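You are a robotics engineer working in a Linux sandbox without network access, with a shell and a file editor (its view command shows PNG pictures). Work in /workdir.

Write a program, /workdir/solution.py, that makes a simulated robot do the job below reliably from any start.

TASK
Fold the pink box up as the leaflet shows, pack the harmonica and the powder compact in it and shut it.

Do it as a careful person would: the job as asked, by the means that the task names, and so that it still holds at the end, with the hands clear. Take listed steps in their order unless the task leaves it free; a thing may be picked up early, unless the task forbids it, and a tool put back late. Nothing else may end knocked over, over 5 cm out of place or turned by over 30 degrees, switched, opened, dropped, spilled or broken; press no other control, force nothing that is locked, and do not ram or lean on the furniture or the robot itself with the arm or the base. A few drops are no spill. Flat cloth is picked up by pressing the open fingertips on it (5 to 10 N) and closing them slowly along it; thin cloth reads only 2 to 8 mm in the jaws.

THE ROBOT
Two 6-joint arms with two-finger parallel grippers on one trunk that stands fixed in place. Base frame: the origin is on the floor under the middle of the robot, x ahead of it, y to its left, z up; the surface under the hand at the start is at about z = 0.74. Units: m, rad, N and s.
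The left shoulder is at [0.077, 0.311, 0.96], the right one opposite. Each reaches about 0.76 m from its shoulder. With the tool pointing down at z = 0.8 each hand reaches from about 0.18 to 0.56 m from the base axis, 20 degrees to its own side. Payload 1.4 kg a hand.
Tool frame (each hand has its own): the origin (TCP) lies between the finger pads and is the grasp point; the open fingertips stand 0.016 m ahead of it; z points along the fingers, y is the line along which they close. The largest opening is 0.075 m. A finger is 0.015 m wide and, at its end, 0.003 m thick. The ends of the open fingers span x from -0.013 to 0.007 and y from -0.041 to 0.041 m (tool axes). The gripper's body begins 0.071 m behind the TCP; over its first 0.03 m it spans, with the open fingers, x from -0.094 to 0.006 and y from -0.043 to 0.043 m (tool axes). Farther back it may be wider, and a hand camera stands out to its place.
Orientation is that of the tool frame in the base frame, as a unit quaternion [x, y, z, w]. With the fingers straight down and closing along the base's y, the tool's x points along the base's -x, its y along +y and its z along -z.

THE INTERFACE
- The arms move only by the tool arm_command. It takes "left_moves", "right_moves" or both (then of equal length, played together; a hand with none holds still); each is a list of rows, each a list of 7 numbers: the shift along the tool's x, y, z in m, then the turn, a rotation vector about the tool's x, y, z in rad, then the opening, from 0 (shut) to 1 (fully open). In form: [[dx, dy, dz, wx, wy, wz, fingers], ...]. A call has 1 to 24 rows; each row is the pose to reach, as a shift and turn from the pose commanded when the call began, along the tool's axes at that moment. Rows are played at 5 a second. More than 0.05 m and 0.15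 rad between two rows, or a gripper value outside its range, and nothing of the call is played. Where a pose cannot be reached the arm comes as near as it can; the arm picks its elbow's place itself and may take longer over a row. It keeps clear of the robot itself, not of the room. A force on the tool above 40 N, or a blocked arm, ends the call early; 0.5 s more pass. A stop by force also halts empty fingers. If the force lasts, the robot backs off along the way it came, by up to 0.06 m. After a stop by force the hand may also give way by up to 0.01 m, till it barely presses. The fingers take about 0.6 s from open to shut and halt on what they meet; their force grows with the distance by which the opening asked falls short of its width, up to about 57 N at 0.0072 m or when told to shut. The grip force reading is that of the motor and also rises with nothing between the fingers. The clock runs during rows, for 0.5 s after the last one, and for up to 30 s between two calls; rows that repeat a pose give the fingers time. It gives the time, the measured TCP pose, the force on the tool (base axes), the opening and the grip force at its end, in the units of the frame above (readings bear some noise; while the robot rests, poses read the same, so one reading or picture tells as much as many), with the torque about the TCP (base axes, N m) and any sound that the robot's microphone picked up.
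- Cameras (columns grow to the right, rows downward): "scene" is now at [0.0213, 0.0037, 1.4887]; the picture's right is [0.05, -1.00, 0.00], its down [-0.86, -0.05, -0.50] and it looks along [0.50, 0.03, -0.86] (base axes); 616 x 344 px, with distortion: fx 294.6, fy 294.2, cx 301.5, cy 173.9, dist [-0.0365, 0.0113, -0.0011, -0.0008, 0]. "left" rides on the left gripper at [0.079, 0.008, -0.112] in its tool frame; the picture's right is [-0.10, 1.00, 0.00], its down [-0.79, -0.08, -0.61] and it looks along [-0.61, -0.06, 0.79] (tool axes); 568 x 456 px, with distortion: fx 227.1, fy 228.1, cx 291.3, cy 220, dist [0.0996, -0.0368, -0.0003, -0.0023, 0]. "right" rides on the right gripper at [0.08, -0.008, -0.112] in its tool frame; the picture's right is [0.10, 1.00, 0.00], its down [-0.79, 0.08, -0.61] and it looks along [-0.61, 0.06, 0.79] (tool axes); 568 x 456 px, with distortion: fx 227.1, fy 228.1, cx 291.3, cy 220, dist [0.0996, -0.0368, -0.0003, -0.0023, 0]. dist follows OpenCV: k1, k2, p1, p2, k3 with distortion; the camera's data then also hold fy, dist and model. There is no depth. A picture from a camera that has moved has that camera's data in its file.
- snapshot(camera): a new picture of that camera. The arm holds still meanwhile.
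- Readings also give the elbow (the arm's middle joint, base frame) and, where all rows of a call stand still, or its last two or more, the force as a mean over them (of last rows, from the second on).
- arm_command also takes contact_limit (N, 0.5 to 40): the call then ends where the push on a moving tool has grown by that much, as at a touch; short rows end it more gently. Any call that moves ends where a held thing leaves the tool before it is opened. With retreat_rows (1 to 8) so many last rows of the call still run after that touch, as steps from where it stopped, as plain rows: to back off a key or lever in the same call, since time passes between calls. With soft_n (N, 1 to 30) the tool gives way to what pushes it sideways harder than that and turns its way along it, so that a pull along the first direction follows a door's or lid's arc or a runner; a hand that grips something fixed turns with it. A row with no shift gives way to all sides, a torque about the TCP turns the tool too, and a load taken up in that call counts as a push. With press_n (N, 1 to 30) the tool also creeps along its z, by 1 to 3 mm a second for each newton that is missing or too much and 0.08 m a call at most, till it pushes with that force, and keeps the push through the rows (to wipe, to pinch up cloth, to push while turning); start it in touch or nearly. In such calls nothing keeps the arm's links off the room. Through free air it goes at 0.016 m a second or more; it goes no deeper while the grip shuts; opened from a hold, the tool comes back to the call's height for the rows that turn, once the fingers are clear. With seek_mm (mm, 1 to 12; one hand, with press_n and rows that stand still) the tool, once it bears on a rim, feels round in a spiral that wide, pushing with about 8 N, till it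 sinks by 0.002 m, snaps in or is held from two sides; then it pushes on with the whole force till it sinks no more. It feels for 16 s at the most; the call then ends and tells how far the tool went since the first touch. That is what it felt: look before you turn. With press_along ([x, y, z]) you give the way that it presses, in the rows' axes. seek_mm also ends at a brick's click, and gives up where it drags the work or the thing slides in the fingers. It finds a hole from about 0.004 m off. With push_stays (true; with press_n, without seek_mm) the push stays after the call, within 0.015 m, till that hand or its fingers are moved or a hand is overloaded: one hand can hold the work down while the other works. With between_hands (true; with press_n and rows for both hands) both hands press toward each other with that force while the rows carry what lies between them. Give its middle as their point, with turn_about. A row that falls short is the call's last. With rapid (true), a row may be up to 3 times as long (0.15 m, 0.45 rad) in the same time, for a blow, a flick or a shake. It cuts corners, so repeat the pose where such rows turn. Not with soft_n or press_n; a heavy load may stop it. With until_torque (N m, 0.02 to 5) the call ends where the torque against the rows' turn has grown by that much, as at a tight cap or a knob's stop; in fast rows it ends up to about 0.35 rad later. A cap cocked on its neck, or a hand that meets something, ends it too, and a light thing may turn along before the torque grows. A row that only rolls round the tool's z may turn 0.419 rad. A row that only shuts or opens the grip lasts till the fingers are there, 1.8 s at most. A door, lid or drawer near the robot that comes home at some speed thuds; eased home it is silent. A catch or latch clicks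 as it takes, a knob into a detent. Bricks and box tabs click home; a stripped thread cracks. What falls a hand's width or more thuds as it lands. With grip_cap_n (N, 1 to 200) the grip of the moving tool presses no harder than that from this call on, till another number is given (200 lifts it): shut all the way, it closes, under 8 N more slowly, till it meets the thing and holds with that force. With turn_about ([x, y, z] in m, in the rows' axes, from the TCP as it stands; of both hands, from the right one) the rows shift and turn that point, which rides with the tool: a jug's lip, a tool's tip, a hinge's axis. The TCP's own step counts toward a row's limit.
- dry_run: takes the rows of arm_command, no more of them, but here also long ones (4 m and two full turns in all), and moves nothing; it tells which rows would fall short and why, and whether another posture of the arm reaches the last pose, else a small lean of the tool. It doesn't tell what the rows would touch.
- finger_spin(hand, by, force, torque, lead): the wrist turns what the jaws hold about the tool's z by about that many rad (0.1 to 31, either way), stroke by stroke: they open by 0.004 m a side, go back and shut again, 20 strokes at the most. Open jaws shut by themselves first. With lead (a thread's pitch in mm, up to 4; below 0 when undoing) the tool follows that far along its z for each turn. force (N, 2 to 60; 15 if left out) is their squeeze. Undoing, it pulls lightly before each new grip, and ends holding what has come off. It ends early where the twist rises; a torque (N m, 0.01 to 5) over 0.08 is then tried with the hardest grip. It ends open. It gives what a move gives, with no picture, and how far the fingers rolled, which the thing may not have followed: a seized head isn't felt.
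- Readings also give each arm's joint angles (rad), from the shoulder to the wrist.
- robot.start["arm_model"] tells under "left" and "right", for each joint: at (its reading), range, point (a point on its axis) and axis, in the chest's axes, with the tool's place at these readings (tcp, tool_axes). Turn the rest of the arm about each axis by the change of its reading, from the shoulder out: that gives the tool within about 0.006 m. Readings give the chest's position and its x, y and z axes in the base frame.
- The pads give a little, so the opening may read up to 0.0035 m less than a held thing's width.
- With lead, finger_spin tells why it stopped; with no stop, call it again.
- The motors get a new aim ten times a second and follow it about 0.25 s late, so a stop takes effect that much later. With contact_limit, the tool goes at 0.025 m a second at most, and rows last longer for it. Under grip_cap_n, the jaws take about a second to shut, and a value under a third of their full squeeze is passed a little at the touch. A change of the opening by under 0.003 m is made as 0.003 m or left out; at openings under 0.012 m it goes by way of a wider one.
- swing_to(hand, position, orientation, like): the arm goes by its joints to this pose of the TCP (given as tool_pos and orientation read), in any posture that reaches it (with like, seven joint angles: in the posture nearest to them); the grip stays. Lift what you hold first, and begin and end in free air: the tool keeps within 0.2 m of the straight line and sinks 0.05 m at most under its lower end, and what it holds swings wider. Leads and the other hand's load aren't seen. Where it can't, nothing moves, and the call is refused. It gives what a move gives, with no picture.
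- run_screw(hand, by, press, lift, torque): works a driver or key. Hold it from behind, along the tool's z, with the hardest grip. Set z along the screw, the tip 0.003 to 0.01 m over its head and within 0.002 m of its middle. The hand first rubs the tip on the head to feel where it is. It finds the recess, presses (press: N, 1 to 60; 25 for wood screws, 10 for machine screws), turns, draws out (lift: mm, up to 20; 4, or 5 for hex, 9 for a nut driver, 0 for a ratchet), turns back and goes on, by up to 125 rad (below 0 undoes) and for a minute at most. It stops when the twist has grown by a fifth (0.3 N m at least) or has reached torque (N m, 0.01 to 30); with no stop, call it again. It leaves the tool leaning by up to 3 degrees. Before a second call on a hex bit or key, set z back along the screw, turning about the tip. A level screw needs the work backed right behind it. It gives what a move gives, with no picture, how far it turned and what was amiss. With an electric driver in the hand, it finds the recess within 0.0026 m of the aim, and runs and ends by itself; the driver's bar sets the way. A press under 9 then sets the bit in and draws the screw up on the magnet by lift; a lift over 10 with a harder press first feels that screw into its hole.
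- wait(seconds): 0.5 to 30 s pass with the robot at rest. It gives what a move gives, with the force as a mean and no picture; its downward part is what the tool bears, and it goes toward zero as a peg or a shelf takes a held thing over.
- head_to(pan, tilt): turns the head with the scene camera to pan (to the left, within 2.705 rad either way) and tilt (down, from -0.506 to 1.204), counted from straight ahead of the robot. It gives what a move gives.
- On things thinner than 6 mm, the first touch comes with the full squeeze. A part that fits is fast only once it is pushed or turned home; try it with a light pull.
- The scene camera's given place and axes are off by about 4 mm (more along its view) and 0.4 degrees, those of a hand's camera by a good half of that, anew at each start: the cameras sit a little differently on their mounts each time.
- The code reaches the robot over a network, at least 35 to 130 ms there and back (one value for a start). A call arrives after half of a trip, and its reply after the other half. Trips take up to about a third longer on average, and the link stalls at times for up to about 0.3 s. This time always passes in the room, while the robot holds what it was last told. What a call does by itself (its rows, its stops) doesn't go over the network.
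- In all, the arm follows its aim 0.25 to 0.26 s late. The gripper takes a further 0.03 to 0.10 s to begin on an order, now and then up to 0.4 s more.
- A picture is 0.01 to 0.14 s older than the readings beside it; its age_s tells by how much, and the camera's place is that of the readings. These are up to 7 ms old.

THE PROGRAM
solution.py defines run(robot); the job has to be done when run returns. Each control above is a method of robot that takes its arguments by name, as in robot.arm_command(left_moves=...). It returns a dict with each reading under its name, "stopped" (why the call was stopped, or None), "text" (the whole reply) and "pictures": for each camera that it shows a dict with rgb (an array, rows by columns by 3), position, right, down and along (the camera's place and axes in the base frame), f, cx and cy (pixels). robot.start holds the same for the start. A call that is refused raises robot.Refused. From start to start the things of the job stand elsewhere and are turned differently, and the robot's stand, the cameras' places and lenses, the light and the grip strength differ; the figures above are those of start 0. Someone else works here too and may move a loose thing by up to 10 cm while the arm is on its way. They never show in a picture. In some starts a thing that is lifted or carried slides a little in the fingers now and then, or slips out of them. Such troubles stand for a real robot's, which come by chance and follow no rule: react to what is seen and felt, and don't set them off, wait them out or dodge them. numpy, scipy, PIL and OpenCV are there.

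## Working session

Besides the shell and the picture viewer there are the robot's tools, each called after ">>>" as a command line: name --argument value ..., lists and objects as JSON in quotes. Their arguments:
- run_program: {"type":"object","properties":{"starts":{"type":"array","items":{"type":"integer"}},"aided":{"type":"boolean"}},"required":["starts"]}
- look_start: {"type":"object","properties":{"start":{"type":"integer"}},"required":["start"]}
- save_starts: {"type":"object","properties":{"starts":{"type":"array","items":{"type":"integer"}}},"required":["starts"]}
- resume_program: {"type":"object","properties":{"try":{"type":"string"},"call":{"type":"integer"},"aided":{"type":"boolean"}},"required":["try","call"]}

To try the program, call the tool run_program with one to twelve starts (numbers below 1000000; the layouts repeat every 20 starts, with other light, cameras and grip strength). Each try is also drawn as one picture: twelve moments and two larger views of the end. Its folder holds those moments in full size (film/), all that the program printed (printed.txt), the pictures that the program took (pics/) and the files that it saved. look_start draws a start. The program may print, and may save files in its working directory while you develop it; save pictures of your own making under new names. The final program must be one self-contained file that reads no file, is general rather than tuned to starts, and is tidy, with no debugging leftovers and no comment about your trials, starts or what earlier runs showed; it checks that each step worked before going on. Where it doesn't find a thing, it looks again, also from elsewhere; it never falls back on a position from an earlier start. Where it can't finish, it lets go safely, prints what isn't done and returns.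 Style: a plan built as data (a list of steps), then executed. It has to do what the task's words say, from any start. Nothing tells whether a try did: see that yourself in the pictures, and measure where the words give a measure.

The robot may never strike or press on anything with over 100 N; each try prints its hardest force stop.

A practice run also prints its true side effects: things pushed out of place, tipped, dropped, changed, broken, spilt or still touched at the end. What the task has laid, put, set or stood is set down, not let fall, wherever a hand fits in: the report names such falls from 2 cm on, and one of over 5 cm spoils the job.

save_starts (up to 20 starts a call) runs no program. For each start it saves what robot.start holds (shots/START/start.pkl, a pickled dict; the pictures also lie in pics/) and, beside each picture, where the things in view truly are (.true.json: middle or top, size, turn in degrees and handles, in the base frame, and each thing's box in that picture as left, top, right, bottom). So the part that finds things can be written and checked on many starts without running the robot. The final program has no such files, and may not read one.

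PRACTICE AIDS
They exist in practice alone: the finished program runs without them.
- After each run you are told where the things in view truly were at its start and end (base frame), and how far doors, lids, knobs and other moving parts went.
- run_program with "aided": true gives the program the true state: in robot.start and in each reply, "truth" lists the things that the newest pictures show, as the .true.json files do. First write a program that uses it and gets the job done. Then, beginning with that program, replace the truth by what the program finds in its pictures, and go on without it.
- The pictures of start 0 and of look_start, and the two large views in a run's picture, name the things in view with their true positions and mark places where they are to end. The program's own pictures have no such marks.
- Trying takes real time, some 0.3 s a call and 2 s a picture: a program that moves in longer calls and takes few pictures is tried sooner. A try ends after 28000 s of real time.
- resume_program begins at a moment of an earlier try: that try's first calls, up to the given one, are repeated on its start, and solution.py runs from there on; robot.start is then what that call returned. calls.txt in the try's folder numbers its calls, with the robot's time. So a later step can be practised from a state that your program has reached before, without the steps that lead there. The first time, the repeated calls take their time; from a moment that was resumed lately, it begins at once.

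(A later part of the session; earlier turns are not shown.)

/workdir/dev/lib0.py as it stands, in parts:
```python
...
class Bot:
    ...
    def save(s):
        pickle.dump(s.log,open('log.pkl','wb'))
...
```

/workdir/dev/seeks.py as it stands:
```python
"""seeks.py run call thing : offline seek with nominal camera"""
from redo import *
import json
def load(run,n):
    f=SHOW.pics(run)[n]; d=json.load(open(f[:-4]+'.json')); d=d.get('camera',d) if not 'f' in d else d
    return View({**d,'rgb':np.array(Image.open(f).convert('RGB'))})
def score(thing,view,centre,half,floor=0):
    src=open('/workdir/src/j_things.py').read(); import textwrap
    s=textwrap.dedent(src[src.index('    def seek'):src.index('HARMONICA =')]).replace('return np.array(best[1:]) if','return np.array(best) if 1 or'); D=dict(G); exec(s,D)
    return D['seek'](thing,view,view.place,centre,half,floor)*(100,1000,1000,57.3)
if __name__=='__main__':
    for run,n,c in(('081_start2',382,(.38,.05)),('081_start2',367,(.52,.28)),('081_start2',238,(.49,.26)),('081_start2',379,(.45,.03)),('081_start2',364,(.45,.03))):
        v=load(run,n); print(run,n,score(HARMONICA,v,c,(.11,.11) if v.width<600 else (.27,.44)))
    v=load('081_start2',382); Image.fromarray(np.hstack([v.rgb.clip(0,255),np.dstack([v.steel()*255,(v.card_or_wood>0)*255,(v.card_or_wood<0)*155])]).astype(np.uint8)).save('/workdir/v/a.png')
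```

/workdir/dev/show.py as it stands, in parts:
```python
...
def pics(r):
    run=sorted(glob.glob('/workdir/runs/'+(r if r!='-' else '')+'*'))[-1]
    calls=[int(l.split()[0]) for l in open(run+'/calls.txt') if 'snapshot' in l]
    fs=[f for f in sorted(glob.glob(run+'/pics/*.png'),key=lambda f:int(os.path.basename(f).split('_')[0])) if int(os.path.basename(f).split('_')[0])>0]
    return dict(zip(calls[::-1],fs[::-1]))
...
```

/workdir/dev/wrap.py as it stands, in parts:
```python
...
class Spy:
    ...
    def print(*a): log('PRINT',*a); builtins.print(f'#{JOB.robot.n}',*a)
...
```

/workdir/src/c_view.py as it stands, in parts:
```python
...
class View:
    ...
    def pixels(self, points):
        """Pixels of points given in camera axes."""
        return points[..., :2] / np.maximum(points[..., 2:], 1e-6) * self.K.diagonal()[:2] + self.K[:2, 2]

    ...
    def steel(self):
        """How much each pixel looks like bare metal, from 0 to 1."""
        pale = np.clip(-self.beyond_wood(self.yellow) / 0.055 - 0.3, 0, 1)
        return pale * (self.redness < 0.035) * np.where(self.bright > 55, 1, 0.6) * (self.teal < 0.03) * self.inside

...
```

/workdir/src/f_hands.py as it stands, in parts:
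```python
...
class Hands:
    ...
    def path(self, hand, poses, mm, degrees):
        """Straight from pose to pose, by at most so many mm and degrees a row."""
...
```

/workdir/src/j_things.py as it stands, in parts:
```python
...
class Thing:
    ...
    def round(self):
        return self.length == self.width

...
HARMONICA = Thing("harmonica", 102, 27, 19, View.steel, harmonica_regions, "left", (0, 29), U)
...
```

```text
truly, parts that move: pink box back wall turns from 90 (shut) to 0 (open) degrees: -0 at the start, -0.8 to 90.4 on the way, 87.9 at the end; pink box lid turns from 90 (shut) to 0 (open) degrees: 0 at the start, -5.3 to 94.1 on the way, 92.2 at the end; pink box right lid wing turns from 90 (shut) to 0 (open) degrees: 0 at the start, 0 to 172 on the way, 98.6 at the end; pink box right back ear turns from 90 (shut) to 0 (open) degrees: 0 at the start, -29.7 to 172.1 on the way, 89.5 at the end; pink box left lid wing turns from 90 (shut) to 0 (open) degrees: 0 at the start, 0 to 172 on the way, 91.3 at the end; pink box left back ear turns from 90 (shut) to 0 (open) degrees: 0 at the start, -34.8 to 172.1 on the way, 90.5 at the end; pink box lid flap turns from 90 (shut) to 0 (open) degrees: 0 at the start, 0 to 138.2 on the way, 87.6 at the end; pink box right side turns from 90 (shut) to 0 (open) degrees: -0 at the start, -0 to 149.7 on the way, 89.8 at the end
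The box is folded, packed and shut.

start 205: the program ran to its end; ended at 777 s after 440 calls; force stops 0; side effects: none; picture: runs/111_start205/film.png
truly, at the start (base frame, m): pink box middle [0.324, -0.017, 0.741], turned 27.0 degrees; harmonica middle [0.487, 0.274, 0.749], turned -79.0 degrees; pink box inside top [0.323, -0.015, 0.743], turned 27.0 degrees; powder compact middle [0.518, -0.156, 0.748], turned -71.0 degrees; cedar ring middle [0.285, 0.555, 0.79], turned -81.0 degrees; folded orange t-shirt middle [0.286, 0.56, 0.771], turned -89.0 degrees; folded red t-shirt middle [0.285, 0.552, 0.75], turned -91.0 degrees; brush middle [0.32, -0.385, 0.784], turned -88.0 degrees; cedar block middle [0.245, -0.385, 0.779], turned -73.0 degrees; folded grey shorts middle [0.286, -0.382, 0.763], turned -89.0 degrees; folded black shorts middle [0.273, -0.392, 0.747], turned -91.0 degrees; blue shorts middle [0.521, 0.53, 0.775], its own corners (two of the hem, then the upper outer ends) [[0.472, 0.546, 0.745], [0.514, 0.43, 0.745], [0.555, 0.478, 0.745], [0.552, 0.523, 0.745]], the middle of its top edge [0.615, 0.559, 0.749], 26% lying open; tub middle [0.517, 0.53, 0.777], turned -90.0 degrees; green t-shirt middle [0.52, -0.351, 0.776], its own corners (two of the hem, then the upper outer ends) [[0.441, -0.355, 0.745], [0.513, -0.347, 0.745], [0.569, -0.449, 0.745], [0.465, -0.274, 0.745]], the middle of its top edge [0.604, -0.374, 0.749], 21% lying open; white tray middle [0.517, -0.36, 0.765], turned -90.0 degrees; pink box lid flap middle [0.186, 0.254, 0.741], turned to 0.0 degrees (shut 90.0, open 0.0)
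truly, at the end (base frame, m): pink box middle [0.369, -0.022, 0.741], turned -4.0 degrees; harmonica middle [0.367, 0.008, 0.752], turned -4.0 degrees; powder compact middle [0.367, -0.048, 0.751], turned 36.0 degrees; brush middle [0.32, -0.385, 0.784], turned -88.0 degrees; cedar block middle [0.245, -0.385, 0.779], turned -73.0 degrees; folded grey shorts middle [0.286, -0.382, 0.763], turned -89.0 degrees; folded black shorts middle [0.273, -0.392, 0.747], turned -91.0 degrees; cedar ring middle [0.285, 0.555, 0.79], turned -81.0 degrees; folded orange t-shirt middle [0.286, 0.56, 0.771], turned -89.0 degrees; green t-shirt middle [0.52, -0.351, 0.776], its own corners (two of the hem, then the upper outer ends) [[0.441, -0.355, 0.745], [0.513, -0.347, 0.745], [0.569, -0.449, 0.745], [0.465, -0.274, 0.745]], the middle of its top edge [0.604, -0.374, 0.749], 21% lying open; folded red t-shirt middle [0.285, 0.552, 0.75], turned -91.0 degrees; white tray middle [0.517, -0.36, 0.765], turned -90.0 degrees; pink box wall top middle [0.364, -0.096, 0.801], turned to 90.2 degrees (shut 90.0, open 0.0); pink box left front ear middle [0.312, -0.092, 0.771], turned to 89.6 degrees (shut 90.0, open 0.0); pink box front wall middle [0.364, -0.099, 0.771], turned to 89.5 degrees (shut 90.0, open 0.0); pink box inner wall middle [0.365, -0.092, 0.771], turned to 89.1 degrees (shut 90.0, open 0.0)
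truly, parts that move: pink box lid flap turns from 90 (shut) to 0 (open) degrees: 0 at the start, 0 to 137.7 on the way, 87.8 at the end; pink box left front ear turns from 90 (shut) to 0 (open) degrees: -0 at the start, -35.8 to 162.3 on the way, 89.6 at the end; pink box right lid wing turns from 90 (shut) to 0 (open) degrees: 0 at the start, 0 to 172 on the way, 97.7 at the end; pink box lid turns from 90 (shut) to 0 (open) degrees: -0 at the start, -4.9 to 93.5 on the way, 92 at the end; pink box back wall turns from 90 (shut) to 0 (open) degrees: -0 at the start, -1.8 to 90.5 on the way, 87.9 at the end; pink box right back ear turns from 90 (shut) to 0 (open) degrees: 0 at the start, -32.8 to 172 on the way, 89.5 at the end; pink box right side turns from 90 (shut) to 0 (open) degrees: -0 at the start, -0 to 150.7 on the way, 89.7 at the end; pink box left back ear turns from 90 (shut) to 0 (open) degrees: 0 at the start, -36.1 to 172.1 on the way, 90.5 at the end
The box is folded, packed and shut.

start 206: the program ran to its end; ended at 814 s after 464 calls; force stops 0; side effects: none; picture: runs/111_start206/film.png
truly, at the start (base frame, m): pink box middle [0.325, -0.097, 0.741], turned 26.0 degrees; harmonica middle [0.525, 0.135, 0.749], turned 163.0 degrees; pink box inside top [0.324, -0.096, 0.743], turned 26.0 degrees; powder compact middle [0.547, -0.206, 0.748], turned -85.0 degrees; cedar ring middle [0.285, 0.455, 0.79], turned -81.0 degrees; folded orange t-shirt middle [0.286, 0.46, 0.771], turned -89.0 degrees; folded red t-shirt middle [0.285, 0.452, 0.75], turned -91.0 degrees; pink box front wall middle [0.372, -0.192, 0.741], turned to -0.0 degrees (shut 90.0, open 0.0); pink box left front ear middle [0.271, -0.239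, 0.741], turned to -0.0 degrees (shut 90.0, open 0.0); pink box wall top middle [0.387, -0.222, 0.741], turned to -0.0 degrees (shut 90.0, open 0.0); pink box inner wall middle [0.402, -0.251, 0.741], turned to -0.0 degrees (shut 90.0, open 0.0); pink box left side middle [0.226, -0.147, 0.741], turned to -0.0 degrees (shut 90.0, open 0.0); blue shorts middle [0.521, 0.43, 0.775], its own corners (two of the hem, then the upper outer ends) [[0.472, 0.446, 0.745], [0.514, 0.33, 0.745], [0.555, 0.378, 0.745], [0.552, 0.423, 0.745]], the middle of its top edge [0.615, 0.459, 0.749], 26% lying open; tub middle [0.517, 0.43, 0.777], turned -90.0 degrees; pink box right front ear middle [0.47, -0.14, 0.741], turned to -0.0 degrees (shut 90.0, open 0.0); pink box right side middle [0.425, -0.048, 0.741], turned to -0.0 degrees (shut 90.0, open 0.0)
truly, at the end (base frame, m): pink box middle [0.374, -0.1, 0.741], turned -4.0 degrees; harmonica middle [0.377, -0.07, 0.752], turned 175.0 degrees; pink box inside top [0.375, -0.098, 0.743], turned -4.0 degrees; powder compact middle [0.37, -0.124, 0.751], turned -80.0 degrees; cedar ring middle [0.285, 0.455, 0.79], turned -81.0 degrees; folded orange t-shirt middle [0.286, 0.46, 0.771], turned -89.0 degrees; brush middle [0.32, -0.485, 0.784], turned -88.0 degrees; cedar block middle [0.245, -0.485, 0.779], turned -73.0 degrees; folded grey shorts middle [0.286, -0.482, 0.763], turned -89.0 degrees; folded red t-shirt middle [0.285, 0.452, 0.75], turned -91.0 degrees; pink box wall top middle [0.369, -0.173, 0.801], turned to 89.7 degrees (shut 90.0, open 0.0); folded black shorts middle [0.273, -0.492, 0.747], turned -91.0 degrees; pink box left front ear middle [0.317, -0.169, 0.771], turned to 89.6 degrees (shut 90.0,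 open 0.0); pink box front wall middle [0.369, -0.176, 0.771], turned to 89.5 degrees (shut 90.0, open 0.0); pink box inner wall middle [0.369, -0.169, 0.771], turned to 89.6 degrees (shut 90.0, open 0.0); pink box lid flap middle [0.369, -0.165, 0.775], turned to 87.6 degrees (shut 90.0, open 0.0)
truly, parts that move: pink box front wall turns from 90 (shut) to 0 (open) degrees: -0 at the start, -1.3 to 90.6 on the way, 89.5 at the end; pink box left front ear turns from 90 (shut) to 0 (open) degrees: -0 at the start, -33.7 to 162.4 on the way, 89.6 at the end; pink box wall top turns from 90 (shut) to 0 (open) degrees: -0 at the start, -0.4 to 97.4 on the way, 89.7 at the end; pink box inner wall turns from 90 (shut) to 0 (open) degrees: -0 at the start, -0 to 109.4 on the way, 89.6 at the end; pink box left side turns from 90 (shut) to 0 (open) degrees: -0 at the start, -0 to 150.8 on the way, 89.7 at the end; pink box right front ear turns from 90 (shut) to 0 (open) degrees: -0 at the start, -33.5 to 158.2 on the way, 89.9 at the end; pink box right side turns from 90 (shut) to 0 (open) degrees: -0 at the start, -0 to 150.8 on the way, 89.7 at the end; pink box right back ear turns from 90 (shut) to 0 (open) degrees: 0 at the start, -33.8 to 172.1 on the way, 89.5 at the end
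The box is folded, packed and shut.

start 209: the program ran to its end; ended at 752 s after 426 calls; force stops 0; side effects: none; picture: runs/111_start209/film.png
truly, at the start (base frame, m): pink box middle [0.331, -0.015, 0.741], turned 0.0 degrees; harmonica middle [0.513, 0.227, 0.749], turned 18.0 degrees; pink box inside top [0.331, -0.013, 0.743], turned 0.0 degrees; powder compact middle [0.532, -0.206, 0.748], turned -120.0 degrees; cedar ring middle [0.285, 0.505, 0.79], turned -81.0 degrees; folded orange t-shirt middle [0.286, 0.51, 0.771], turned -89.0 degrees; brush middle [0.32, -0.435, 0.784], turned -88.0 degrees; folded red t-shirt middle [0.285, 0.502, 0.75], turned -91.0 degrees; cedar block middle [0.245, -0.435, 0.779], turned -73.0 degrees; folded grey shorts middle [0.286, -0.432, 0.763], turned -89.0 degrees; folded black shorts middle [0.273, -0.442, 0.747], turned -91.0 degrees; green t-shirt middle [0.52, -0.401, 0.776], its own corners (two of the hem, then the upper outer ends) [[0.441, -0.405, 0.745], [0.513, -0.397, 0.745], [0.569, -0.499, 0.745], [0.465, -0.324, 0.745]], the middle of its top edge [0.604, -0.424, 0.749], 21% lying open; pink box lid flap middle [0.333, 0.289, 0.741], turned to 0.0 degrees (shut 90.0, open 0.0); white tray middle [0.517, -0.41, 0.765], turned -90.0 degrees; blue shorts middle [0.521, 0.48, 0.775], its own corners (two of the hem, then the upper outer ends) [[0.472, 0.496, 0.745], [0.514, 0.38, 0.745], [0.555, 0.428, 0.745], [0.552, 0.473, 0.745]], the middle of its top edge [0.615, 0.509, 0.749], 26% lying open; tub middle [0.517, 0.48, 0.777], turned -90.0 degrees
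truly, at the end (base frame, m): pink box middle [0.368, -0.064, 0.741], turned -4.0 degrees; harmonica middle [0.369, -0.034, 0.752], turned -5.0 degrees; powder compact middle [0.362, -0.091, 0.751], turned -75.0 degrees; brush middle [0.32, -0.435, 0.784], turned -88.0 degrees; cedar block middle [0.245, -0.435, 0.779], turned -73.0 degrees; folded grey shorts middle [0.286, -0.432, 0.763], turned -89.0 degrees; cedar ring middle [0.285, 0.505, 0.79], turned -81.0 degrees; folded black shorts middle [0.273, -0.442, 0.747], turned -91.0 degrees; folded orange t-shirt middle [0.286, 0.51, 0.771], turned -89.0 degrees; folded red t-shirt middle [0.285, 0.502, 0.75], turned -91.0 degrees; pink box wall top middle [0.363, -0.138, 0.801], turned to 88.2 degrees (shut 90.0, open 0.0); green t-shirt middle [0.52, -0.401, 0.776], its own corners (two of the hem, then the upper outer ends) [[0.441, -0.405, 0.745], [0.513, -0.397, 0.745], [0.569, -0.499, 0.745], [0.465, -0.324, 0.745]], the middle of its top edge [0.604, -0.424, 0.749], 21% lying open; pink box left front ear middle [0.311, -0.134, 0.771], turned to 89.6 degrees (shut 90.0, open 0.0); pink box front wall middle [0.363, -0.141, 0.771], turned to 89.5 degrees (shut 90.0, open 0.0); pink box inner wall middle [0.363, -0.134, 0.772], turned to 91.1 degrees (shut 90.0, open 0.0); pink box lid flap middle [0.364, -0.13, 0.775], turned to 87.7 degrees (shut 90.0, open 0.0)
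truly, parts that move: pink box lid flap turns from 90 (shut) to 0 (open) degrees: 0 at the start, 0 to 138.3 on the way, 87.7 at the end; pink box inner wall turns from 90 (shut) to 0 (open) degrees: -0 at the start, -0 to 107.9 on the way, 91.1 at the end; pink box lid turns from 90 (shut) to 0 (open) degrees: 0 at the start, -6.1 to 92.9 on the way, 92.1 at the end; pink box left lid wing turns from 90 (shut) to 0 (open) degrees: 0 at the start, 0 to 172 on the way, 91.6 at the end; pink box back wall turns from 90 (shut) to 0 (open) degrees: -0 at the start, -1.2 to 90.5 on the way, 87.9 at the end; pink box left back ear turns from 90 (shut) to 0 (open) degrees: 0 at the start, -28.7 to 172.1 on the way, 91.1 at the end; pink box right back ear turns from 90 (shut) to 0 (open) degrees: 0 at the start, -34.9 to 172.1 on the way, 89.8 at the end; pink box left side turns from 90 (shut) to 0 (open) degrees: -0 at the start, -0 to 149.3 on the way, 89.7 at the end
The box is folded, packed and shut.

start 210: the program ran to its end; ended at 696 s after 413 calls; force stops 0; side effects: none; picture: runs/111_start210/film.png
truly, at the start (base frame, m): pink box middle [0.351, 0.054, 0.741], turned 23.0 degrees; harmonica middle [0.589, 0.187, 0.749], turned -7.0 degrees; pink box inside top [0.35, 0.056, 0.743], turned 23.0 degrees; powder compact middle [0.608, -0.156, 0.748], turned -63.0 degrees; cedar block middle [0.295, -0.435, 0.779], turned -73.0 degrees; brush middle [0.37, -0.435, 0.784], turned -88.0 degrees; folded grey shorts middle [0.336, -0.432, 0.763], turned -89.0 degrees; folded black shorts middle [0.323, -0.442, 0.747], turned -91.0 degrees; pink box back wall middle [0.309, 0.152, 0.741], turned to -0.0 degrees (shut 90.0,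 open 0.0); pink box lid middle [0.269, 0.245, 0.741], turned to -0.0 degrees (shut 90.0, open 0.0); pink box right lid wing middle [0.359, 0.287, 0.741], turned to 0.0 degrees (shut 90.0, open 0.0); pink box right back ear middle [0.413, 0.192, 0.741], turned to 0.0 degrees (shut 90.0, open 0.0); pink box left lid wing middle [0.177, 0.209, 0.741], turned to 0.0 degrees (shut 90.0, open 0.0); pink box lid flap middle [0.231, 0.333, 0.741], turned to 0.0 degrees (shut 90.0, open 0.0); pink box left back ear middle [0.209, 0.105, 0.741], turned to 0.0 degrees (shut 90.0, open 0.0); pink box right side middle [0.453, 0.098, 0.741], turned to -0.0 degrees (shut 90.0, open 0.0)
truly, at the end (base frame, m): pink box middle [0.371, -0.064, 0.741], turned -4.0 degrees; harmonica middle [0.369, -0.034, 0.752], turned -5.0 degrees; cedar block middle [0.295, -0.435, 0.779], turned -73.0 degrees; brush middle [0.37, -0.435, 0.784], turned -88.0 degrees; folded grey shorts middle [0.336, -0.432, 0.763], turned -89.0 degrees; cedar ring middle [0.335, 0.505, 0.79], turned -81.0 degrees; folded black shorts middle [0.323, -0.442, 0.747], turned -91.0 degrees; folded orange t-shirt middle [0.336, 0.51, 0.771], turned -89.0 degrees; folded red t-shirt middle [0.335, 0.502, 0.75], turned -91.0 degrees; pink box wall top middle [0.366, -0.137, 0.801], turned to 82.7 degrees (shut 90.0, open 0.0); pink box left front ear middle [0.314, -0.133, 0.771], turned to 89.6 degrees (shut 90.0, open 0.0); pink box front wall middle [0.366, -0.14, 0.771], turned to 89.6 degrees (shut 90.0, open 0.0); pink box inner wall middle [0.366, -0.133, 0.772], turned to 96.5 degrees (shut 90.0, open 0.0); pink box lid flap middle [0.366, -0.129, 0.775], turned to 87.4 degrees (shut 90.0, open 0.0); green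 t-shirt middle [0.57, -0.401, 0.776], its own corners (two of the hem, then the upper outer ends) [[0.491, -0.405, 0.745], [0.563, -0.397, 0.745], [0.619, -0.499, 0.745], [0.515, -0.324, 0.745]], the middle of its top edge [0.654, -0.424, 0.749], 21% lying open; white tray middle [0.567, -0.41, 0.765], turned -90.0 degrees
truly, parts that move: pink box back wall turns from 90 (shut) to 0 (open) degrees: -0 at the start, -0.6 to 90.5 on the way, 87.9 at the end; pink box lid turns from 90 (shut) to 0 (open) degrees: -0 at the start, -5.9 to 92.4 on the way, 92.4 at the end; pink box right lid wing turns from 90 (shut) to 0 (open) degrees: 0 at the start, 0 to 172 on the way, 97.4 at the end; pink box right back ear turns from 90 (shut) to 0 (open) degrees: 0 at the start, -32.6 to 172.1 on the way, 89.5 at the end; pink box left lid wing turns from 90 (shut) to 0 (open) degrees: 0 at the start, 0 to 172 on the way, 91.2 at the end; pink box lid flap turns from 90 (shut) to 0 (open) degrees: 0 at the start, 0 to 139.8 on the way, 87.4 at the end; pink box left back ear turns from 90 (shut) to 0 (open) degrees: 0 at the start, -32.9 to 172.1 on the way, 90.1 at the end; pink box right side turns from 90 (shut) to 0 (open) degrees: -0 at the start, -0 to 150.5 on the way, 89.6 at the end
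The box is folded, packed and shut.

start 212: the program ran to its end; ended at 828 s after 462 calls; force stops 0; side effects: none; picture: runs/111_start212/film.png
truly, at the start (base frame, m): pink box middle [0.345, -0.061, 0.741], turned 7.0 degrees; harmonica middle [0.579, 0.163, 0.749], turned -152.0 degrees; pink box inside top [0.345, -0.059, 0.743], turned 7.0 degrees; powder compact middle [0.607, -0.176, 0.748], turned -69.0 degrees; cedar ring middle [0.335, 0.455, 0.79], turned -81.0 degrees; folded orange t-shirt middle [0.336, 0.46, 0.771], turned -89.0 degrees; folded red t-shirt middle [0.335, 0.452, 0.75], turned -91.0 degrees; cedar block middle [0.295, -0.485, 0.779], turned -73.0 degrees; brush middle [0.37, -0.485, 0.784], turned -88.0 degrees; folded grey shorts middle [0.336, -0.482, 0.763], turned -89.0 degrees; folded black shorts middle [0.323, -0.492, 0.747], turned -91.0 degrees; pink box lid flap middle [0.306, 0.24, 0.741], turned to 0.0 degrees (shut 90.0, open 0.0); blue shorts middle [0.571, 0.43, 0.775], its own corners (two of the hem, then the upper outer ends) [[0.522, 0.446, 0.745], [0.564, 0.33, 0.745], [0.605, 0.378, 0.745], [0.602, 0.423, 0.745]], the middle of its top edge [0.665, 0.459, 0.749], 26% lying open; tub middle [0.567, 0.43, 0.777], turned -90.0 degrees; pink box lid middle [0.319, 0.145, 0.741], turned to 0.0 degrees (shut 90.0, open 0.0); pink box inner wall middle [0.367, -0.231, 0.741], turned to -0.0 degrees (shut 90.0, open 0.0)
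truly, at the end (base frame, m): pink box middle [0.373, -0.095, 0.741], turned -5.0 degrees; harmonica middle [0.373, -0.065, 0.752], turned 175.0 degrees; pink box inside top [0.373, -0.093, 0.743], turned -5.0 degrees; cedar ring middle [0.335, 0.455, 0.79], turned -81.0 degrees; folded orange t-shirt middle [0.336, 0.46, 0.771], turned -89.0 degrees; cedar block middle [0.295, -0.485, 0.779], turned -73.0 degrees; brush middle [0.37, -0.485, 0.784], turned -88.0 degrees; folded red t-shirt middle [0.335, 0.452, 0.75], turned -91.0 degrees; folded grey shorts middle [0.336, -0.482, 0.763], turned -89.0 degrees; folded black shorts middle [0.323, -0.492, 0.747], turned -91.0 degrees; pink box wall top middle [0.367, -0.168, 0.801], turned to 80.9 degrees (shut 90.0, open 0.0); pink box left front ear middle [0.315, -0.164, 0.771], turned to 89.6 degrees (shut 90.0, open 0.0); pink box front wall middle [0.367, -0.171, 0.771], turned to 89.6 degrees (shut 90.0, open 0.0); pink box inner wall middle [0.367, -0.164, 0.772], turned to 98.3 degrees (shut 90.0, open 0.0); pink box lid flap middle [0.368, -0.16, 0.776], turned to 87.7 degrees (shut 90.0, open 0.0); pink box lid middle [0.373, -0.088, 0.8], turned to 92.1 degrees (shut 90.0, open 0.0)
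truly, parts that move: pink box lid flap turns from 90 (shut) to 0 (open) degrees: 0 at the start, 0 to 141.3 on the way, 87.7 at the end; pink box lid turns from 90 (shut) to 0 (open) degrees: 0 at the start, -5.9 to 92.8 on the way, 92.1 at the end; pink box inner wall turns from 90 (shut) to 0 (open) degrees: -0 at the start, -0 to 109.9 on the way, 98.3 at the end; pink box wall top turns from 90 (shut) to 0 (open) degrees: -0 at the start, -0.5 to 97.2 on the way, 80.9 at the end; pink box left front ear turns from 90 (shut) to 0 (open) degrees: -0 at the start, -38.1 to 162.3 on the way, 89.6 at the end; pink box front wall turns from 90 (shut) to 0 (open) degrees: -0 at the start, -0.4 to 90.5 on the way, 89.6 at the end; pink box back wall turns from 90 (shut) to 0 (open) degrees: -0 at the start, -1 to 90.4 on the way, 87.9 at the end; pink box right back ear turns from 90 (shut) to 0 (open) degrees: 0 at the start, -33.7 to 172 on the way, 89.6 at the end
Trouble while trying to press the tabs home: the tabs do not click home
The box is folded, packed and shut.

start 213: the program ran to its end; ended at 715 s after 423 calls; force stops 0; side effects: none; picture: runs/111_start213/film.png
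truly, at the start (base frame, m): pink box middle [0.373, -0.081, 0.741], turned 12.0 degrees; harmonica middle [0.581, 0.203, 0.749], turned 152.0 degrees; pink box inside top [0.373, -0.08, 0.743], turned 12.0 degrees; powder compact middle [0.572, -0.249, 0.748], turned -73.0 degrees; cedar ring middle [0.335, 0.455, 0.79], turned -81.0 degrees; folded orange t-shirt middle [0.336, 0.46, 0.771], turned -89.0 degrees; cedar block middle [0.295, -0.485, 0.779], turned -73.0 degrees; brush middle [0.37, -0.485, 0.784], turned -88.0 degrees; folded red t-shirt middle [0.335, 0.452, 0.75], turned -91.0 degrees; folded grey shorts middle [0.336, -0.482, 0.763], turned -89.0 degrees; folded black shorts middle [0.323, -0.492, 0.747], turned -91.0 degrees; blue shorts middle [0.571, 0.43, 0.775], its own corners (two of the hem, then the upper outer ends) [[0.522, 0.446, 0.745], [0.564, 0.33, 0.745], [0.605, 0.379, 0.745], [0.602, 0.423, 0.745]], the middle of its top edge [0.665, 0.459, 0.749], 26% lying open; tub middle [0.567, 0.43, 0.777], turned -90.0 degrees; green t-shirt middle [0.57, -0.451, 0.776], its own corners (two of the hem, then the upper outer ends) [[0.491, -0.455, 0.745], [0.563, -0.447, 0.745], [0.619, -0.549, 0.745], [0.515, -0.374, 0.745]], the middle of its top edge [0.654, -0.474, 0.749], 21% lying open; pink box lid flap middle [0.309, 0.215, 0.741], turned to 0.0 degrees (shut 90.0, open 0.0); white tray middle [0.567, -0.46, 0.765], turned -90.0 degrees
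truly, at the end (base frame, m): pink box middle [0.373, -0.101, 0.741], turned -4.0 degrees; harmonica middle [0.368, -0.069, 0.752], turned 176.0 degrees; powder compact middle [0.368, -0.128, 0.751], turned 54.0 degrees; cedar ring middle [0.335, 0.455, 0.79], turned -81.0 degrees; cedar block middle [0.295, -0.485, 0.779], turned -73.0 degrees; folded orange t-shirt middle [0.336, 0.46, 0.771], turned -89.0 degrees; brush middle [0.37, -0.485, 0.784], turned -88.0 degrees; folded grey shorts middle [0.336, -0.482, 0.763], turned -89.0 degrees; folded red t-shirt middle [0.335, 0.452, 0.75], turned -91.0 degrees; folded black shorts middle [0.323, -0.492, 0.747], turned -91.0 degrees; pink box wall top middle [0.368, -0.174, 0.801], turned to 87.2 degrees (shut 90.0, open 0.0); pink box left front ear middle [0.316, -0.17, 0.771], turned to 89.6 degrees (shut 90.0, open 0.0); pink box front wall middle [0.368, -0.177, 0.771], turned to 89.5 degrees (shut 90.0, open 0.0); pink box inner wall middle [0.368, -0.17, 0.772], turned to 92.1 degrees (shut 90.0, open 0.0); pink box lid flap middle [0.369, -0.166, 0.776], turned to 87.7 degrees (shut 90.0, open 0.0); pink box lid middle [0.374, -0.094, 0.8], turned to 92.1 degrees (shut 90.0, open 0.0)
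truly, parts that move: pink box lid flap turns from 90 (shut) to 0 (open) degrees: 0 at the start, 0 to 142.3 on the way, 87.7 at the end; pink box left front ear turns from 90 (shut) to 0 (open) degrees: -0 at the start, -34.2 to 162.4 on the way, 89.6 at the end; pink box inner wall turns from 90 (shut) to 0 (open) degrees: -0 at the start, -0 to 108.7 on the way, 92.1 at the end; pink box wall top turns from 90 (shut) to 0 (open) degrees: -0 at the start, -0.6 to 96.8 on the way, 87.2 at the end; pink box front wall turns from 90 (shut) to 0 (open) degrees: -0 at the start, -1 to 90.6 on the way, 89.5 at the end; pink box back wall turns from 90 (shut) to 0 (open) degrees: -0 at the start, -2.4 to 90.5 on the way, 87.9 at the end; pink box lid turns from 90 (shut) to 0 (open) degrees: 0 at the start, -5.6 to 92.3 on the way, 92.1 at the end; pink box right back ear turns from 90 (shut) to 0 (open) degrees: 0 at the start, -33.5 to 172.1 on the way, 89.5 at the end
The box is folded, packed and shut.

start 215: the program ran to its end; ended at 722 s after 422 calls; force stops 0; side effects: none; picture: runs/111_start215/film.png
truly, at the start (base frame, m): pink box middle [0.346, 0.005, 0.741], turned 11.0 degrees; harmonica middle [0.534, 0.226, 0.749], turned -171.0 degrees; pink box inside top [0.346, 0.007, 0.743], turned 11.0 degrees; powder compact middle [0.552, -0.183, 0.748], turned -84.0 degrees; brush middle [0.32, -0.485, 0.784], turned -88.0 degrees; cedar block middle [0.245, -0.485, 0.779], turned -73.0 degrees; folded grey shorts middle [0.286, -0.482, 0.763], turned -89.0 degrees; cedar ring middle [0.285, 0.455, 0.79], turned -81.0 degrees; folded black shorts middle [0.273, -0.492, 0.747], turned -91.0 degrees; folded orange t-shirt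 middle [0.286, 0.46, 0.771], turned -89.0 degrees; folded red t-shirt middle [0.285, 0.452, 0.75], turned -91.0 degrees; green t-shirt middle [0.52, -0.451, 0.776], its own corners (two of the hem, then the upper outer ends) [[0.441, -0.455, 0.745], [0.513, -0.447, 0.745], [0.569, -0.549, 0.745], [0.465, -0.374, 0.745]], the middle of its top edge [0.604, -0.474, 0.749], 21% lying open; pink box lid flap middle [0.287, 0.303, 0.741], turned to 0.0 degrees (shut 90.0, open 0.0); white tray middle [0.517, -0.46, 0.765], turned -90.0 degrees; blue shorts middle [0.521, 0.43, 0.775], its own corners (two of the hem, then the upper outer ends) [[0.472, 0.446, 0.745], [0.514, 0.33, 0.745], [0.555, 0.379, 0.745], [0.552, 0.423, 0.745]], the middle of its top edge [0.615, 0.459, 0.749], 26% lying open; tub middle [0.517, 0.43, 0.777], turned -90.0 degrees
truly, at the end (base frame, m): pink box middle [0.37, -0.111, 0.741], turned -4.0 degrees; harmonica middle [0.367, -0.081, 0.752], turned 177.0 degrees; powder compact middle [0.365, -0.138, 0.751], turned -36.0 degrees; cedar ring middle [0.285, 0.455, 0.79], turned -81.0 degrees; folded orange t-shirt middle [0.286, 0.46, 0.771], turned -89.0 degrees; brush middle [0.32, -0.485, 0.784], turned -88.0 degrees; cedar block middle [0.245, -0.485, 0.779], turned -73.0 degrees; folded red t-shirt middle [0.285, 0.452, 0.75], turned -91.0 degrees; folded grey shorts middle [0.286, -0.482, 0.763], turned -89.0 degrees; pink box wall top middle [0.365, -0.184, 0.801], turned to 90.1 degrees (shut 90.0, open 0.0); folded black shorts middle [0.273, -0.492, 0.747], turned -91.0 degrees; pink box left front ear middle [0.313, -0.18, 0.771], turned to 89.6 degrees (shut 90.0, open 0.0); pink box front wall middle [0.365, -0.188, 0.771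], turned to 89.5 degrees (shut 90.0, open 0.0); pink box lid flap middle [0.366, -0.176, 0.776], turned to 87.8 degrees (shut 90.0, open 0.0); pink box inner wall middle [0.366, -0.18, 0.771], turned to 89.2 degrees (shut 90.0, open 0.0); blue shorts middle [0.521, 0.43, 0.775], its own corners (two of the hem, then the upper outer ends) [[0.472, 0.446, 0.745], [0.514, 0.33, 0.745], [0.555, 0.379, 0.745], [0.552, 0.423, 0.745]], the middle of its top edge [0.615, 0.459, 0.749], 26% lying open
truly, parts that move: pink box lid flap turns from 90 (shut) to 0 (open) degrees: 0 at the start, 0 to 140.7 on the way, 87.8 at the end; pink box inner wall turns from 90 (shut) to 0 (open) degrees: -0 at the start, -0 to 101.8 on the way, 89.2 at the end; pink box wall top turns from 90 (shut) to 0 (open) degrees: -0 at the start, -0.4 to 94.7 on the way, 90.1 at the end; pink box lid turns from 90 (shut) to 0 (open) degrees: 0 at the start, -3.1 to 92.3 on the way, 92 at the end; pink box right lid wing turns from 90 (shut) to 0 (open) degrees: 0 at the start, 0 to 172 on the way, 97.4 at the end; pink box left lid wing turns from 90 (shut) to 0 (open) degrees: 0 at the start, 0 to 172 on the way, 91.6 at the end; pink box back wall turns from 90 (shut) to 0 (open) degrees: -0 at the start, -0.9 to 90.4 on the way, 87.9 at the end; pink box right back ear turns from 90 (shut) to 0 (open) degrees: 0 at the start, -33.1 to 172.1 on the way, 89.5 at the end
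The box is folded, packed and shut.
```

```bash
cd /workdir; export OMP_NUM_THREADS=1; cd dev; cat > /tmp/t2.py <<'E'
import sys; sys.path.insert(0,'/workdir/dev')
from seeks import *
R='111_start202'; P=SHOW.pics(R); T=(.492,.267)
ims=[]; ks=[k for k in sorted(P) if 25<k<42 and 'scene' in P[k]]
for n in ks:
    v=load(R,n); print(n,np.round(score(HARMONICA,v,(.45,.03),(.27,.44))),np.round(score(HARMONICA,v,T,(.03,.03))))
    px=v.pixels((np.array([*T,.755])-v.place[1])@v.place[0]).astype(int); c=lambda a:a[max(px[1]-35,0):px[1]+35,px[0]-35:px[0]+35]
    a=np.vstack([c(v.rgb.clip(0,255)),c(np.dstack([v.steel()*255,(v.card_or_wood>0)*255,(v.card_or_wood<0)*155]))]).astype(np.uint8)
    ims.append(cv2.resize(a,(210,420),interpolation=cv2.INTER_NEAREST))
    print('  top',v.rgb[px[1]-1:px[1]+2,px[0]-1:px[0]+2].mean((0,1)),'wood',np.median(v.rgb[v.card_or_wood<0],0))
Image.fromarray(np.hstack(ims[1:5])).save('/workdir/v/a.png')
E
python /tmp/t2.py
```

```text
32 [  51.  357. -306.   77.] [ 28. 480. 264.  98.]
  top [160.4 131.2 100.7] wood [166.5 136.4 102.3]
33 [  51.  357. -306.   77.] [ 30. 479. 269. 103.]
  top [161.3 131.3 100.7] wood [166.3 136.4 102.2]
34 [  51.  357. -306.   77.] [ 30. 479. 267. 103.]
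  top [162.  132.5 101.9] wood [166.4 136.3 102.3]
36 [  48.  354. -305.   76.] [  9. 480. 255.  89.]
  top [161.9 131.2  98.7] wood [181.6 150.  116.2]
38 [  52.  363. -308.   77.] [ 24. 485. 267.  89.]
  top [158.5 131.4 102.3] wood [158.7 126.9  91. ]
```

View /workdir/v/a.png

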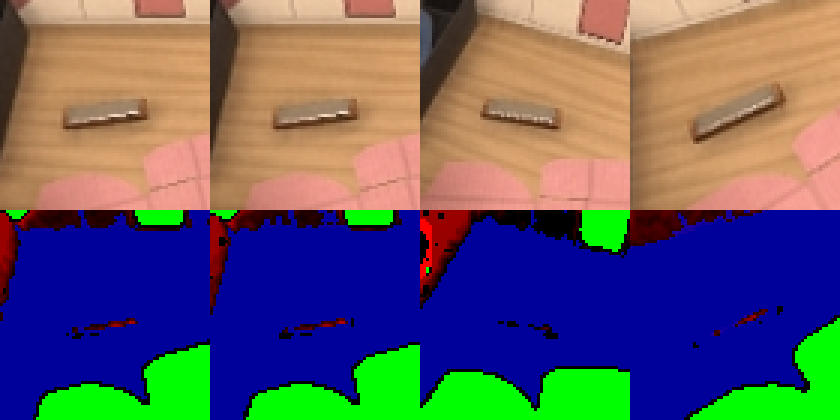

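>>> save_starts --starts '[1000,1001,1002,1003,1004,1005,1006,1007,1008,1009,1010,1011,1012,1013,1014,1015,1016,1017,1018,1019]'

```text
shots/1000: start.pkl, pics/000_scene.true.json, pics/000_right.true.json, pics/000_left.true.json
shots/1001: start.pkl, pics/000_scene.true.json, pics/000_right.true.json, pics/000_left.true.json
shots/1002: start.pkl, pics/000_scene.true.json, pics/000_right.true.json, pics/000_left.true.json
shots/1003: start.pkl, pics/000_scene.true.json, pics/000_right.true.json, pics/000_left.true.json
shots/1004: start.pkl, pics/000_scene.true.json, pics/000_right.true.json, pics/000_left.true.json
shots/1005: start.pkl, pics/000_scene.true.json, pics/000_right.true.json, pics/000_left.true.json
shots/1006: start.pkl, pics/000_scene.true.json, pics/000_right.true.json, pics/000_left.true.json
shots/1007: start.pkl, pics/000_scene.true.json, pics/000_right.true.json, pics/000_left.true.json
shots/1008: start.pkl, pics/000_scene.true.json, pics/000_right.true.json, pics/000_left.true.json
shots/1009: start.pkl, pics/000_scene.true.json, pics/000_right.true.json, pics/000_left.true.json
shots/1010: start.pkl, pics/000_scene.true.json, pics/000_right.true.json, pics/000_left.true.json
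shots/1011: start.pkl, pics/000_scene.true.json, pics/000_right.true.json, pics/000_left.true.json
shots/1012: start.pkl, pics/000_scene.true.json, pics/000_right.true.json, pics/000_left.true.json
shots/1013: start.pkl, pics/000_scene.true.json, pics/000_right.true.json, pics/000_left.true.json
shots/1014: start.pkl, pics/000_scene.true.json, pics/000_right.true.json, pics/000_left.true.json
shots/1015: start.pkl, pics/000_scene.true.json, pics/000_right.true.json, pics/000_left.true.json
shots/1016: start.pkl, pics/000_scene.true.json, pics/000_right.true.json, pics/000_left.true.json
shots/1017: start.pkl, pics/000_scene.true.json, pics/000_right.true.json, pics/000_left.true.json
shots/1018: start.pkl, pics/000_scene.true.json, pics/000_right.true.json, pics/000_left.true.json
shots/1019: start.pkl, pics/000_scene.true.json, pics/000_right.true.json, pics/000_left.true.json
```

```bash
cd /workdir
ls shots | tr '\n' ' '; sed -n '/def search_box/,/^    def /p' src/e_belief.py; sed -n '/def fit/,$p' src/c_view.py | head -50
```

```text
0 1 10 1000 1001 1002 1003 1004 1005 1006 1007 1008 1009 1010 1011 1012 1013 1014 1015 1016 1017 1018 1019 11 12 13 14 15 16 17 18 19 2 3 4 5 6 7 8 9     def search_box(self, view):
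        """Seeks the box all over the table in a scene picture, by its silhouette. True if it is there."""
        place = self.camera("scene", view, None, self.mean)
        signs = view.from_above(view.card_or_wood, place)
        state, best = self.mean.copy(), (0, None)
        model = self.model("scene", view, None)
        for turns in (np.arange(-np.pi, np.pi, 0.12), np.arange(-0.1, 0.11, 0.025)):
            state[PART["box"]] = centre = (0.38, 0, 0) if best[1] is None else best[1]
            best = (0, None)
            for yaw in centre[2] + turns:
                state[PART["box"].stop - 1] = yaw
                shape = (view.from_above(view.draw_box(*model(state), scale=1)[0], place) > 0.5).astype(np.uint8)
                pattern = 2.0 * shape - cv2.dilate(shape, np.ones((9, 9)))
                scores = cv2.matchTemplate(np.pad(signs, 70), pattern.astype(np.float32), cv2.TM_CCORR)
                shift = (np.array(np.unravel_index(scores.argmax(), scores.shape)) - 70) * MAP_CELL
                score = scores.max() / max(abs(pattern).sum(), 1)
                if score > best[0]:
                    best = (score, (*(centre[:2] + shift), yaw))
            if best[0] < 0.35:
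                return False
        self.reset(PART["box"], best[1], FIRST_SIGMA[PART["box"]])
        return True
    def fit(self, model, mean, cov, reaches):
        """Iterated Kalman update of a state; model(state) gives the panel poses in camera axes and the angles.

        Returns the new mean and covariance, the edge samples that agree with it, and how many are in plain view."""
        state, prior, sigma = mean.copy(), np.linalg.inv(cov), np.sqrt(cov.diagonal())
        info, agree, sought = prior, np.zeros(0, int), 0
        for reach in reaches:
            index, pixels, normal, sought = self.match_edges(*model(state), reach)
            if len(index) < 8:
                break

            def misses(x):
                poses = model(x)[0].values()
                R, t = (np.array([pose[i] for pose in poses])[EDGE_PANEL[index]] for i in (0, 1))
                return ((self.pixels(np.einsum("nij,nj->ni", R, EDGE_POINT[index]) + t) - pixels) * normal).sum(1)

            miss = misses(state)
            slope = np.array([misses(state + 1e-3 * e) - miss for e in np.diag(sigma)]).T / (1e-3 * sigma)
            change = np.zeros(len(state))
            for spread in reach * np.array([0.6, 0.4, 0.25, 0.2, 0.2]):
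                weight = 1 / (1 + ((miss + slope @ change) / spread) ** 2) ** 2 / (1 + spread) ** 2
                info = prior + slope.T @ (slope * weight[:, None])
                change = -np.linalg.solve(info, slope.T @ (weight * miss) + prior @ (state - mean))
            state = state + change
            agree = index[abs(miss + slope @ change) < 1.0]
        return state, np.linalg.inv(info), agree, sought
```

>>> save_starts --starts '[1020,1021,1022,1023,1024,1025,1026,1027,1028,1029,1030,1031,1032,1033,1034,1035,1036,1037,1038,1039]'

```text
shots/1020: start.pkl, pics/000_scene.true.json, pics/000_right.true.json, pics/000_left.true.json
shots/1021: start.pkl, pics/000_scene.true.json, pics/000_right.true.json, pics/000_left.true.json
shots/1022: start.pkl, pics/000_scene.true.json, pics/000_right.true.json, pics/000_left.true.json
shots/1023: start.pkl, pics/000_scene.true.json, pics/000_right.true.json, pics/000_left.true.json
shots/1024: start.pkl, pics/000_scene.true.json, pics/000_right.true.json, pics/000_left.true.json
shots/1025: start.pkl, pics/000_scene.true.json, pics/000_right.true.json, pics/000_left.true.json
shots/1026: start.pkl, pics/000_scene.true.json, pics/000_right.true.json, pics/000_left.true.json
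shots/1027: start.pkl, pics/000_scene.true.json, pics/000_right.true.json, pics/000_left.true.json
shots/1028: start.pkl, pics/000_scene.true.json, pics/000_right.true.json, pics/000_left.true.json
shots/1029: start.pkl, pics/000_scene.true.json, pics/000_right.true.json, pics/000_left.true.json
shots/1030: start.pkl, pics/000_scene.true.json, pics/000_right.true.json, pics/000_left.true.json
shots/1031: start.pkl, pics/000_scene.true.json, pics/000_right.true.json, pics/000_left.true.json
shots/1032: start.pkl, pics/000_scene.true.json, pics/000_right.true.json, pics/000_left.true.json
shots/1033: start.pkl, pics/000_scene.true.json, pics/000_right.true.json, pics/000_left.true.json
shots/1034: start.pkl, pics/000_scene.true.json, pics/000_right.true.json, pics/000_left.true.json
shots/1035: start.pkl, pics/000_scene.true.json, pics/000_right.true.json, pics/000_left.true.json
shots/1036: start.pkl, pics/000_scene.true.json, pics/000_right.true.json, pics/000_left.true.json
shots/1037: start.pkl, pics/000_scene.true.json, pics/000_right.true.json, pics/000_left.true.json
shots/1038: start.pkl, pics/000_scene.true.json, pics/000_right.true.json, pics/000_left.true.json
shots/1039: start.pkl, pics/000_scene.true.json, pics/000_right.true.json, pics/000_left.true.json
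```

>>> save_starts --starts '[1040,1041,1042,1043,1044,1045,1046,1047,1048,1049,1050,1051,1052,1053,1054,1055,1056,1057,1058,1059]'

```text
shots/1040: start.pkl, pics/000_scene.true.json, pics/000_right.true.json, pics/000_left.true.json
shots/1041: start.pkl, pics/000_scene.true.json, pics/000_right.true.json, pics/000_left.true.json
shots/1042: start.pkl, pics/000_scene.true.json, pics/000_right.true.json, pics/000_left.true.json
shots/1043: start.pkl, pics/000_scene.true.json, pics/000_right.true.json, pics/000_left.true.json
shots/1044: start.pkl, pics/000_scene.true.json, pics/000_right.true.json, pics/000_left.true.json
shots/1045: start.pkl, pics/000_scene.true.json, pics/000_right.true.json, pics/000_left.true.json
shots/1046: start.pkl, pics/000_scene.true.json, pics/000_right.true.json, pics/000_left.true.json
shots/1047: start.pkl, pics/000_scene.true.json, pics/000_right.true.json, pics/000_left.true.json
shots/1048: start.pkl, pics/000_scene.true.json, pics/000_right.true.json, pics/000_left.true.json
shots/1049: start.pkl, pics/000_scene.true.json, pics/000_right.true.json, pics/000_left.true.json
shots/1050: start.pkl, pics/000_scene.true.json, pics/000_right.true.json, pics/000_left.true.json
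shots/1051: start.pkl, pics/000_scene.true.json, pics/000_right.true.json, pics/000_left.true.json
shots/1052: start.pkl, pics/000_scene.true.json, pics/000_right.true.json, pics/000_left.true.json
shots/1053: start.pkl, pics/000_scene.true.json, pics/000_right.true.json, pics/000_left.true.json
shots/1054: start.pkl, pics/000_scene.true.json, pics/000_right.true.json, pics/000_left.true.json
shots/1055: start.pkl, pics/000_scene.true.json, pics/000_right.true.json, pics/000_left.true.json
shots/1056: start.pkl, pics/000_scene.true.json, pics/000_right.true.json, pics/000_left.true.json
shots/1057: start.pkl, pics/000_scene.true.json, pics/000_right.true.json, pics/000_left.true.json
shots/1058: start.pkl, pics/000_scene.true.json, pics/000_right.true.json, pics/000_left.true.json
shots/1059: start.pkl, pics/000_scene.true.json, pics/000_right.true.json, pics/000_left.true.json
```

>>> save_starts --starts '[1060,1061,1062,1063,1064,1065,1066,1067,1068,1069,1070,1071,1072,1073,1074,1075,1076,1077,1078,1079]'

```text
shots/1060: start.pkl, pics/000_scene.true.json, pics/000_right.true.json, pics/000_left.true.json
shots/1061: start.pkl, pics/000_scene.true.json, pics/000_right.true.json, pics/000_left.true.json
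shots/1062: start.pkl, pics/000_scene.true.json, pics/000_right.true.json, pics/000_left.true.json
shots/1063: start.pkl, pics/000_scene.true.json, pics/000_right.true.json, pics/000_left.true.json
shots/1064: start.pkl, pics/000_scene.true.json, pics/000_right.true.json, pics/000_left.true.json
shots/1065: start.pkl, pics/000_scene.true.json, pics/000_right.true.json, pics/000_left.true.json
shots/1066: start.pkl, pics/000_scene.true.json, pics/000_right.true.json, pics/000_left.true.json
shots/1067: start.pkl, pics/000_scene.true.json, pics/000_right.true.json, pics/000_left.true.json
shots/1068: start.pkl, pics/000_scene.true.json, pics/000_right.true.json, pics/000_left.true.json
shots/1069: start.pkl, pics/000_scene.true.json, pics/000_right.true.json, pics/000_left.true.json
shots/1070: start.pkl, pics/000_scene.true.json, pics/000_right.true.json, pics/000_left.true.json
shots/1071: start.pkl, pics/000_scene.true.json, pics/000_right.true.json, pics/000_left.true.json
shots/1072: start.pkl, pics/000_scene.true.json, pics/000_right.true.json, pics/000_left.true.json
shots/1073: start.pkl, pics/000_scene.true.json, pics/000_right.true.json, pics/000_left.true.json
shots/1074: start.pkl, pics/000_scene.true.json, pics/000_right.true.json, pics/000_left.true.json
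shots/1075: start.pkl, pics/000_scene.true.json, pics/000_right.true.json, pics/000_left.true.json
shots/1076: start.pkl, pics/000_scene.true.json, pics/000_right.true.json, pics/000_left.true.json
shots/1077: start.pkl, pics/000_scene.true.json, pics/000_right.true.json, pics/000_left.true.json
shots/1078: start.pkl, pics/000_scene.true.json, pics/000_right.true.json, pics/000_left.true.json
shots/1079: start.pkl, pics/000_scene.true.json, pics/000_right.true.json, pics/000_left.true.json
```

>>> save_starts --starts '[1080,1081,1082,1083,1084,1085,1086,1087,1088,1089,1090,1091,1092,1093,1094,1095,1096,1097,1098,1099]'

```text
shots/1080: start.pkl, pics/000_scene.true.json, pics/000_right.true.json, pics/000_left.true.json
shots/1081: start.pkl, pics/000_scene.true.json, pics/000_right.true.json, pics/000_left.true.json
shots/1082: start.pkl, pics/000_scene.true.json, pics/000_right.true.json, pics/000_left.true.json
shots/1083: start.pkl, pics/000_scene.true.json, pics/000_right.true.json, pics/000_left.true.json
shots/1084: start.pkl, pics/000_scene.true.json, pics/000_right.true.json, pics/000_left.true.json
shots/1085: start.pkl, pics/000_scene.true.json, pics/000_right.true.json, pics/000_left.true.json
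shots/1086: start.pkl, pics/000_scene.true.json, pics/000_right.true.json, pics/000_left.true.json
shots/1087: start.pkl, pics/000_scene.true.json, pics/000_right.true.json, pics/000_left.true.json
shots/1088: start.pkl, pics/000_scene.true.json, pics/000_right.true.json, pics/000_left.true.json
shots/1089: start.pkl, pics/000_scene.true.json, pics/000_right.true.json, pics/000_left.true.json
shots/1090: start.pkl, pics/000_scene.true.json, pics/000_right.true.json, pics/000_left.true.json
shots/1091: start.pkl, pics/000_scene.true.json, pics/000_right.true.json, pics/000_left.true.json
shots/1092: start.pkl, pics/000_scene.true.json, pics/000_right.true.json, pics/000_left.true.json
shots/1093: start.pkl, pics/000_scene.true.json, pics/000_right.true.json, pics/000_left.true.json
shots/1094: start.pkl, pics/000_scene.true.json, pics/000_right.true.json, pics/000_left.true.json
shots/1095: start.pkl, pics/000_scene.true.json, pics/000_right.true.json, pics/000_left.true.json
shots/1096: start.pkl, pics/000_scene.true.json, pics/000_right.true.json, pics/000_left.true.json
shots/1097: start.pkl, pics/000_scene.true.json, pics/000_right.true.json, pics/000_left.true.json
shots/1098: start.pkl, pics/000_scene.true.json, pics/000_right.true.json, pics/000_left.true.json
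shots/1099: start.pkl, pics/000_scene.true.json, pics/000_right.true.json, pics/000_left.true.json
```

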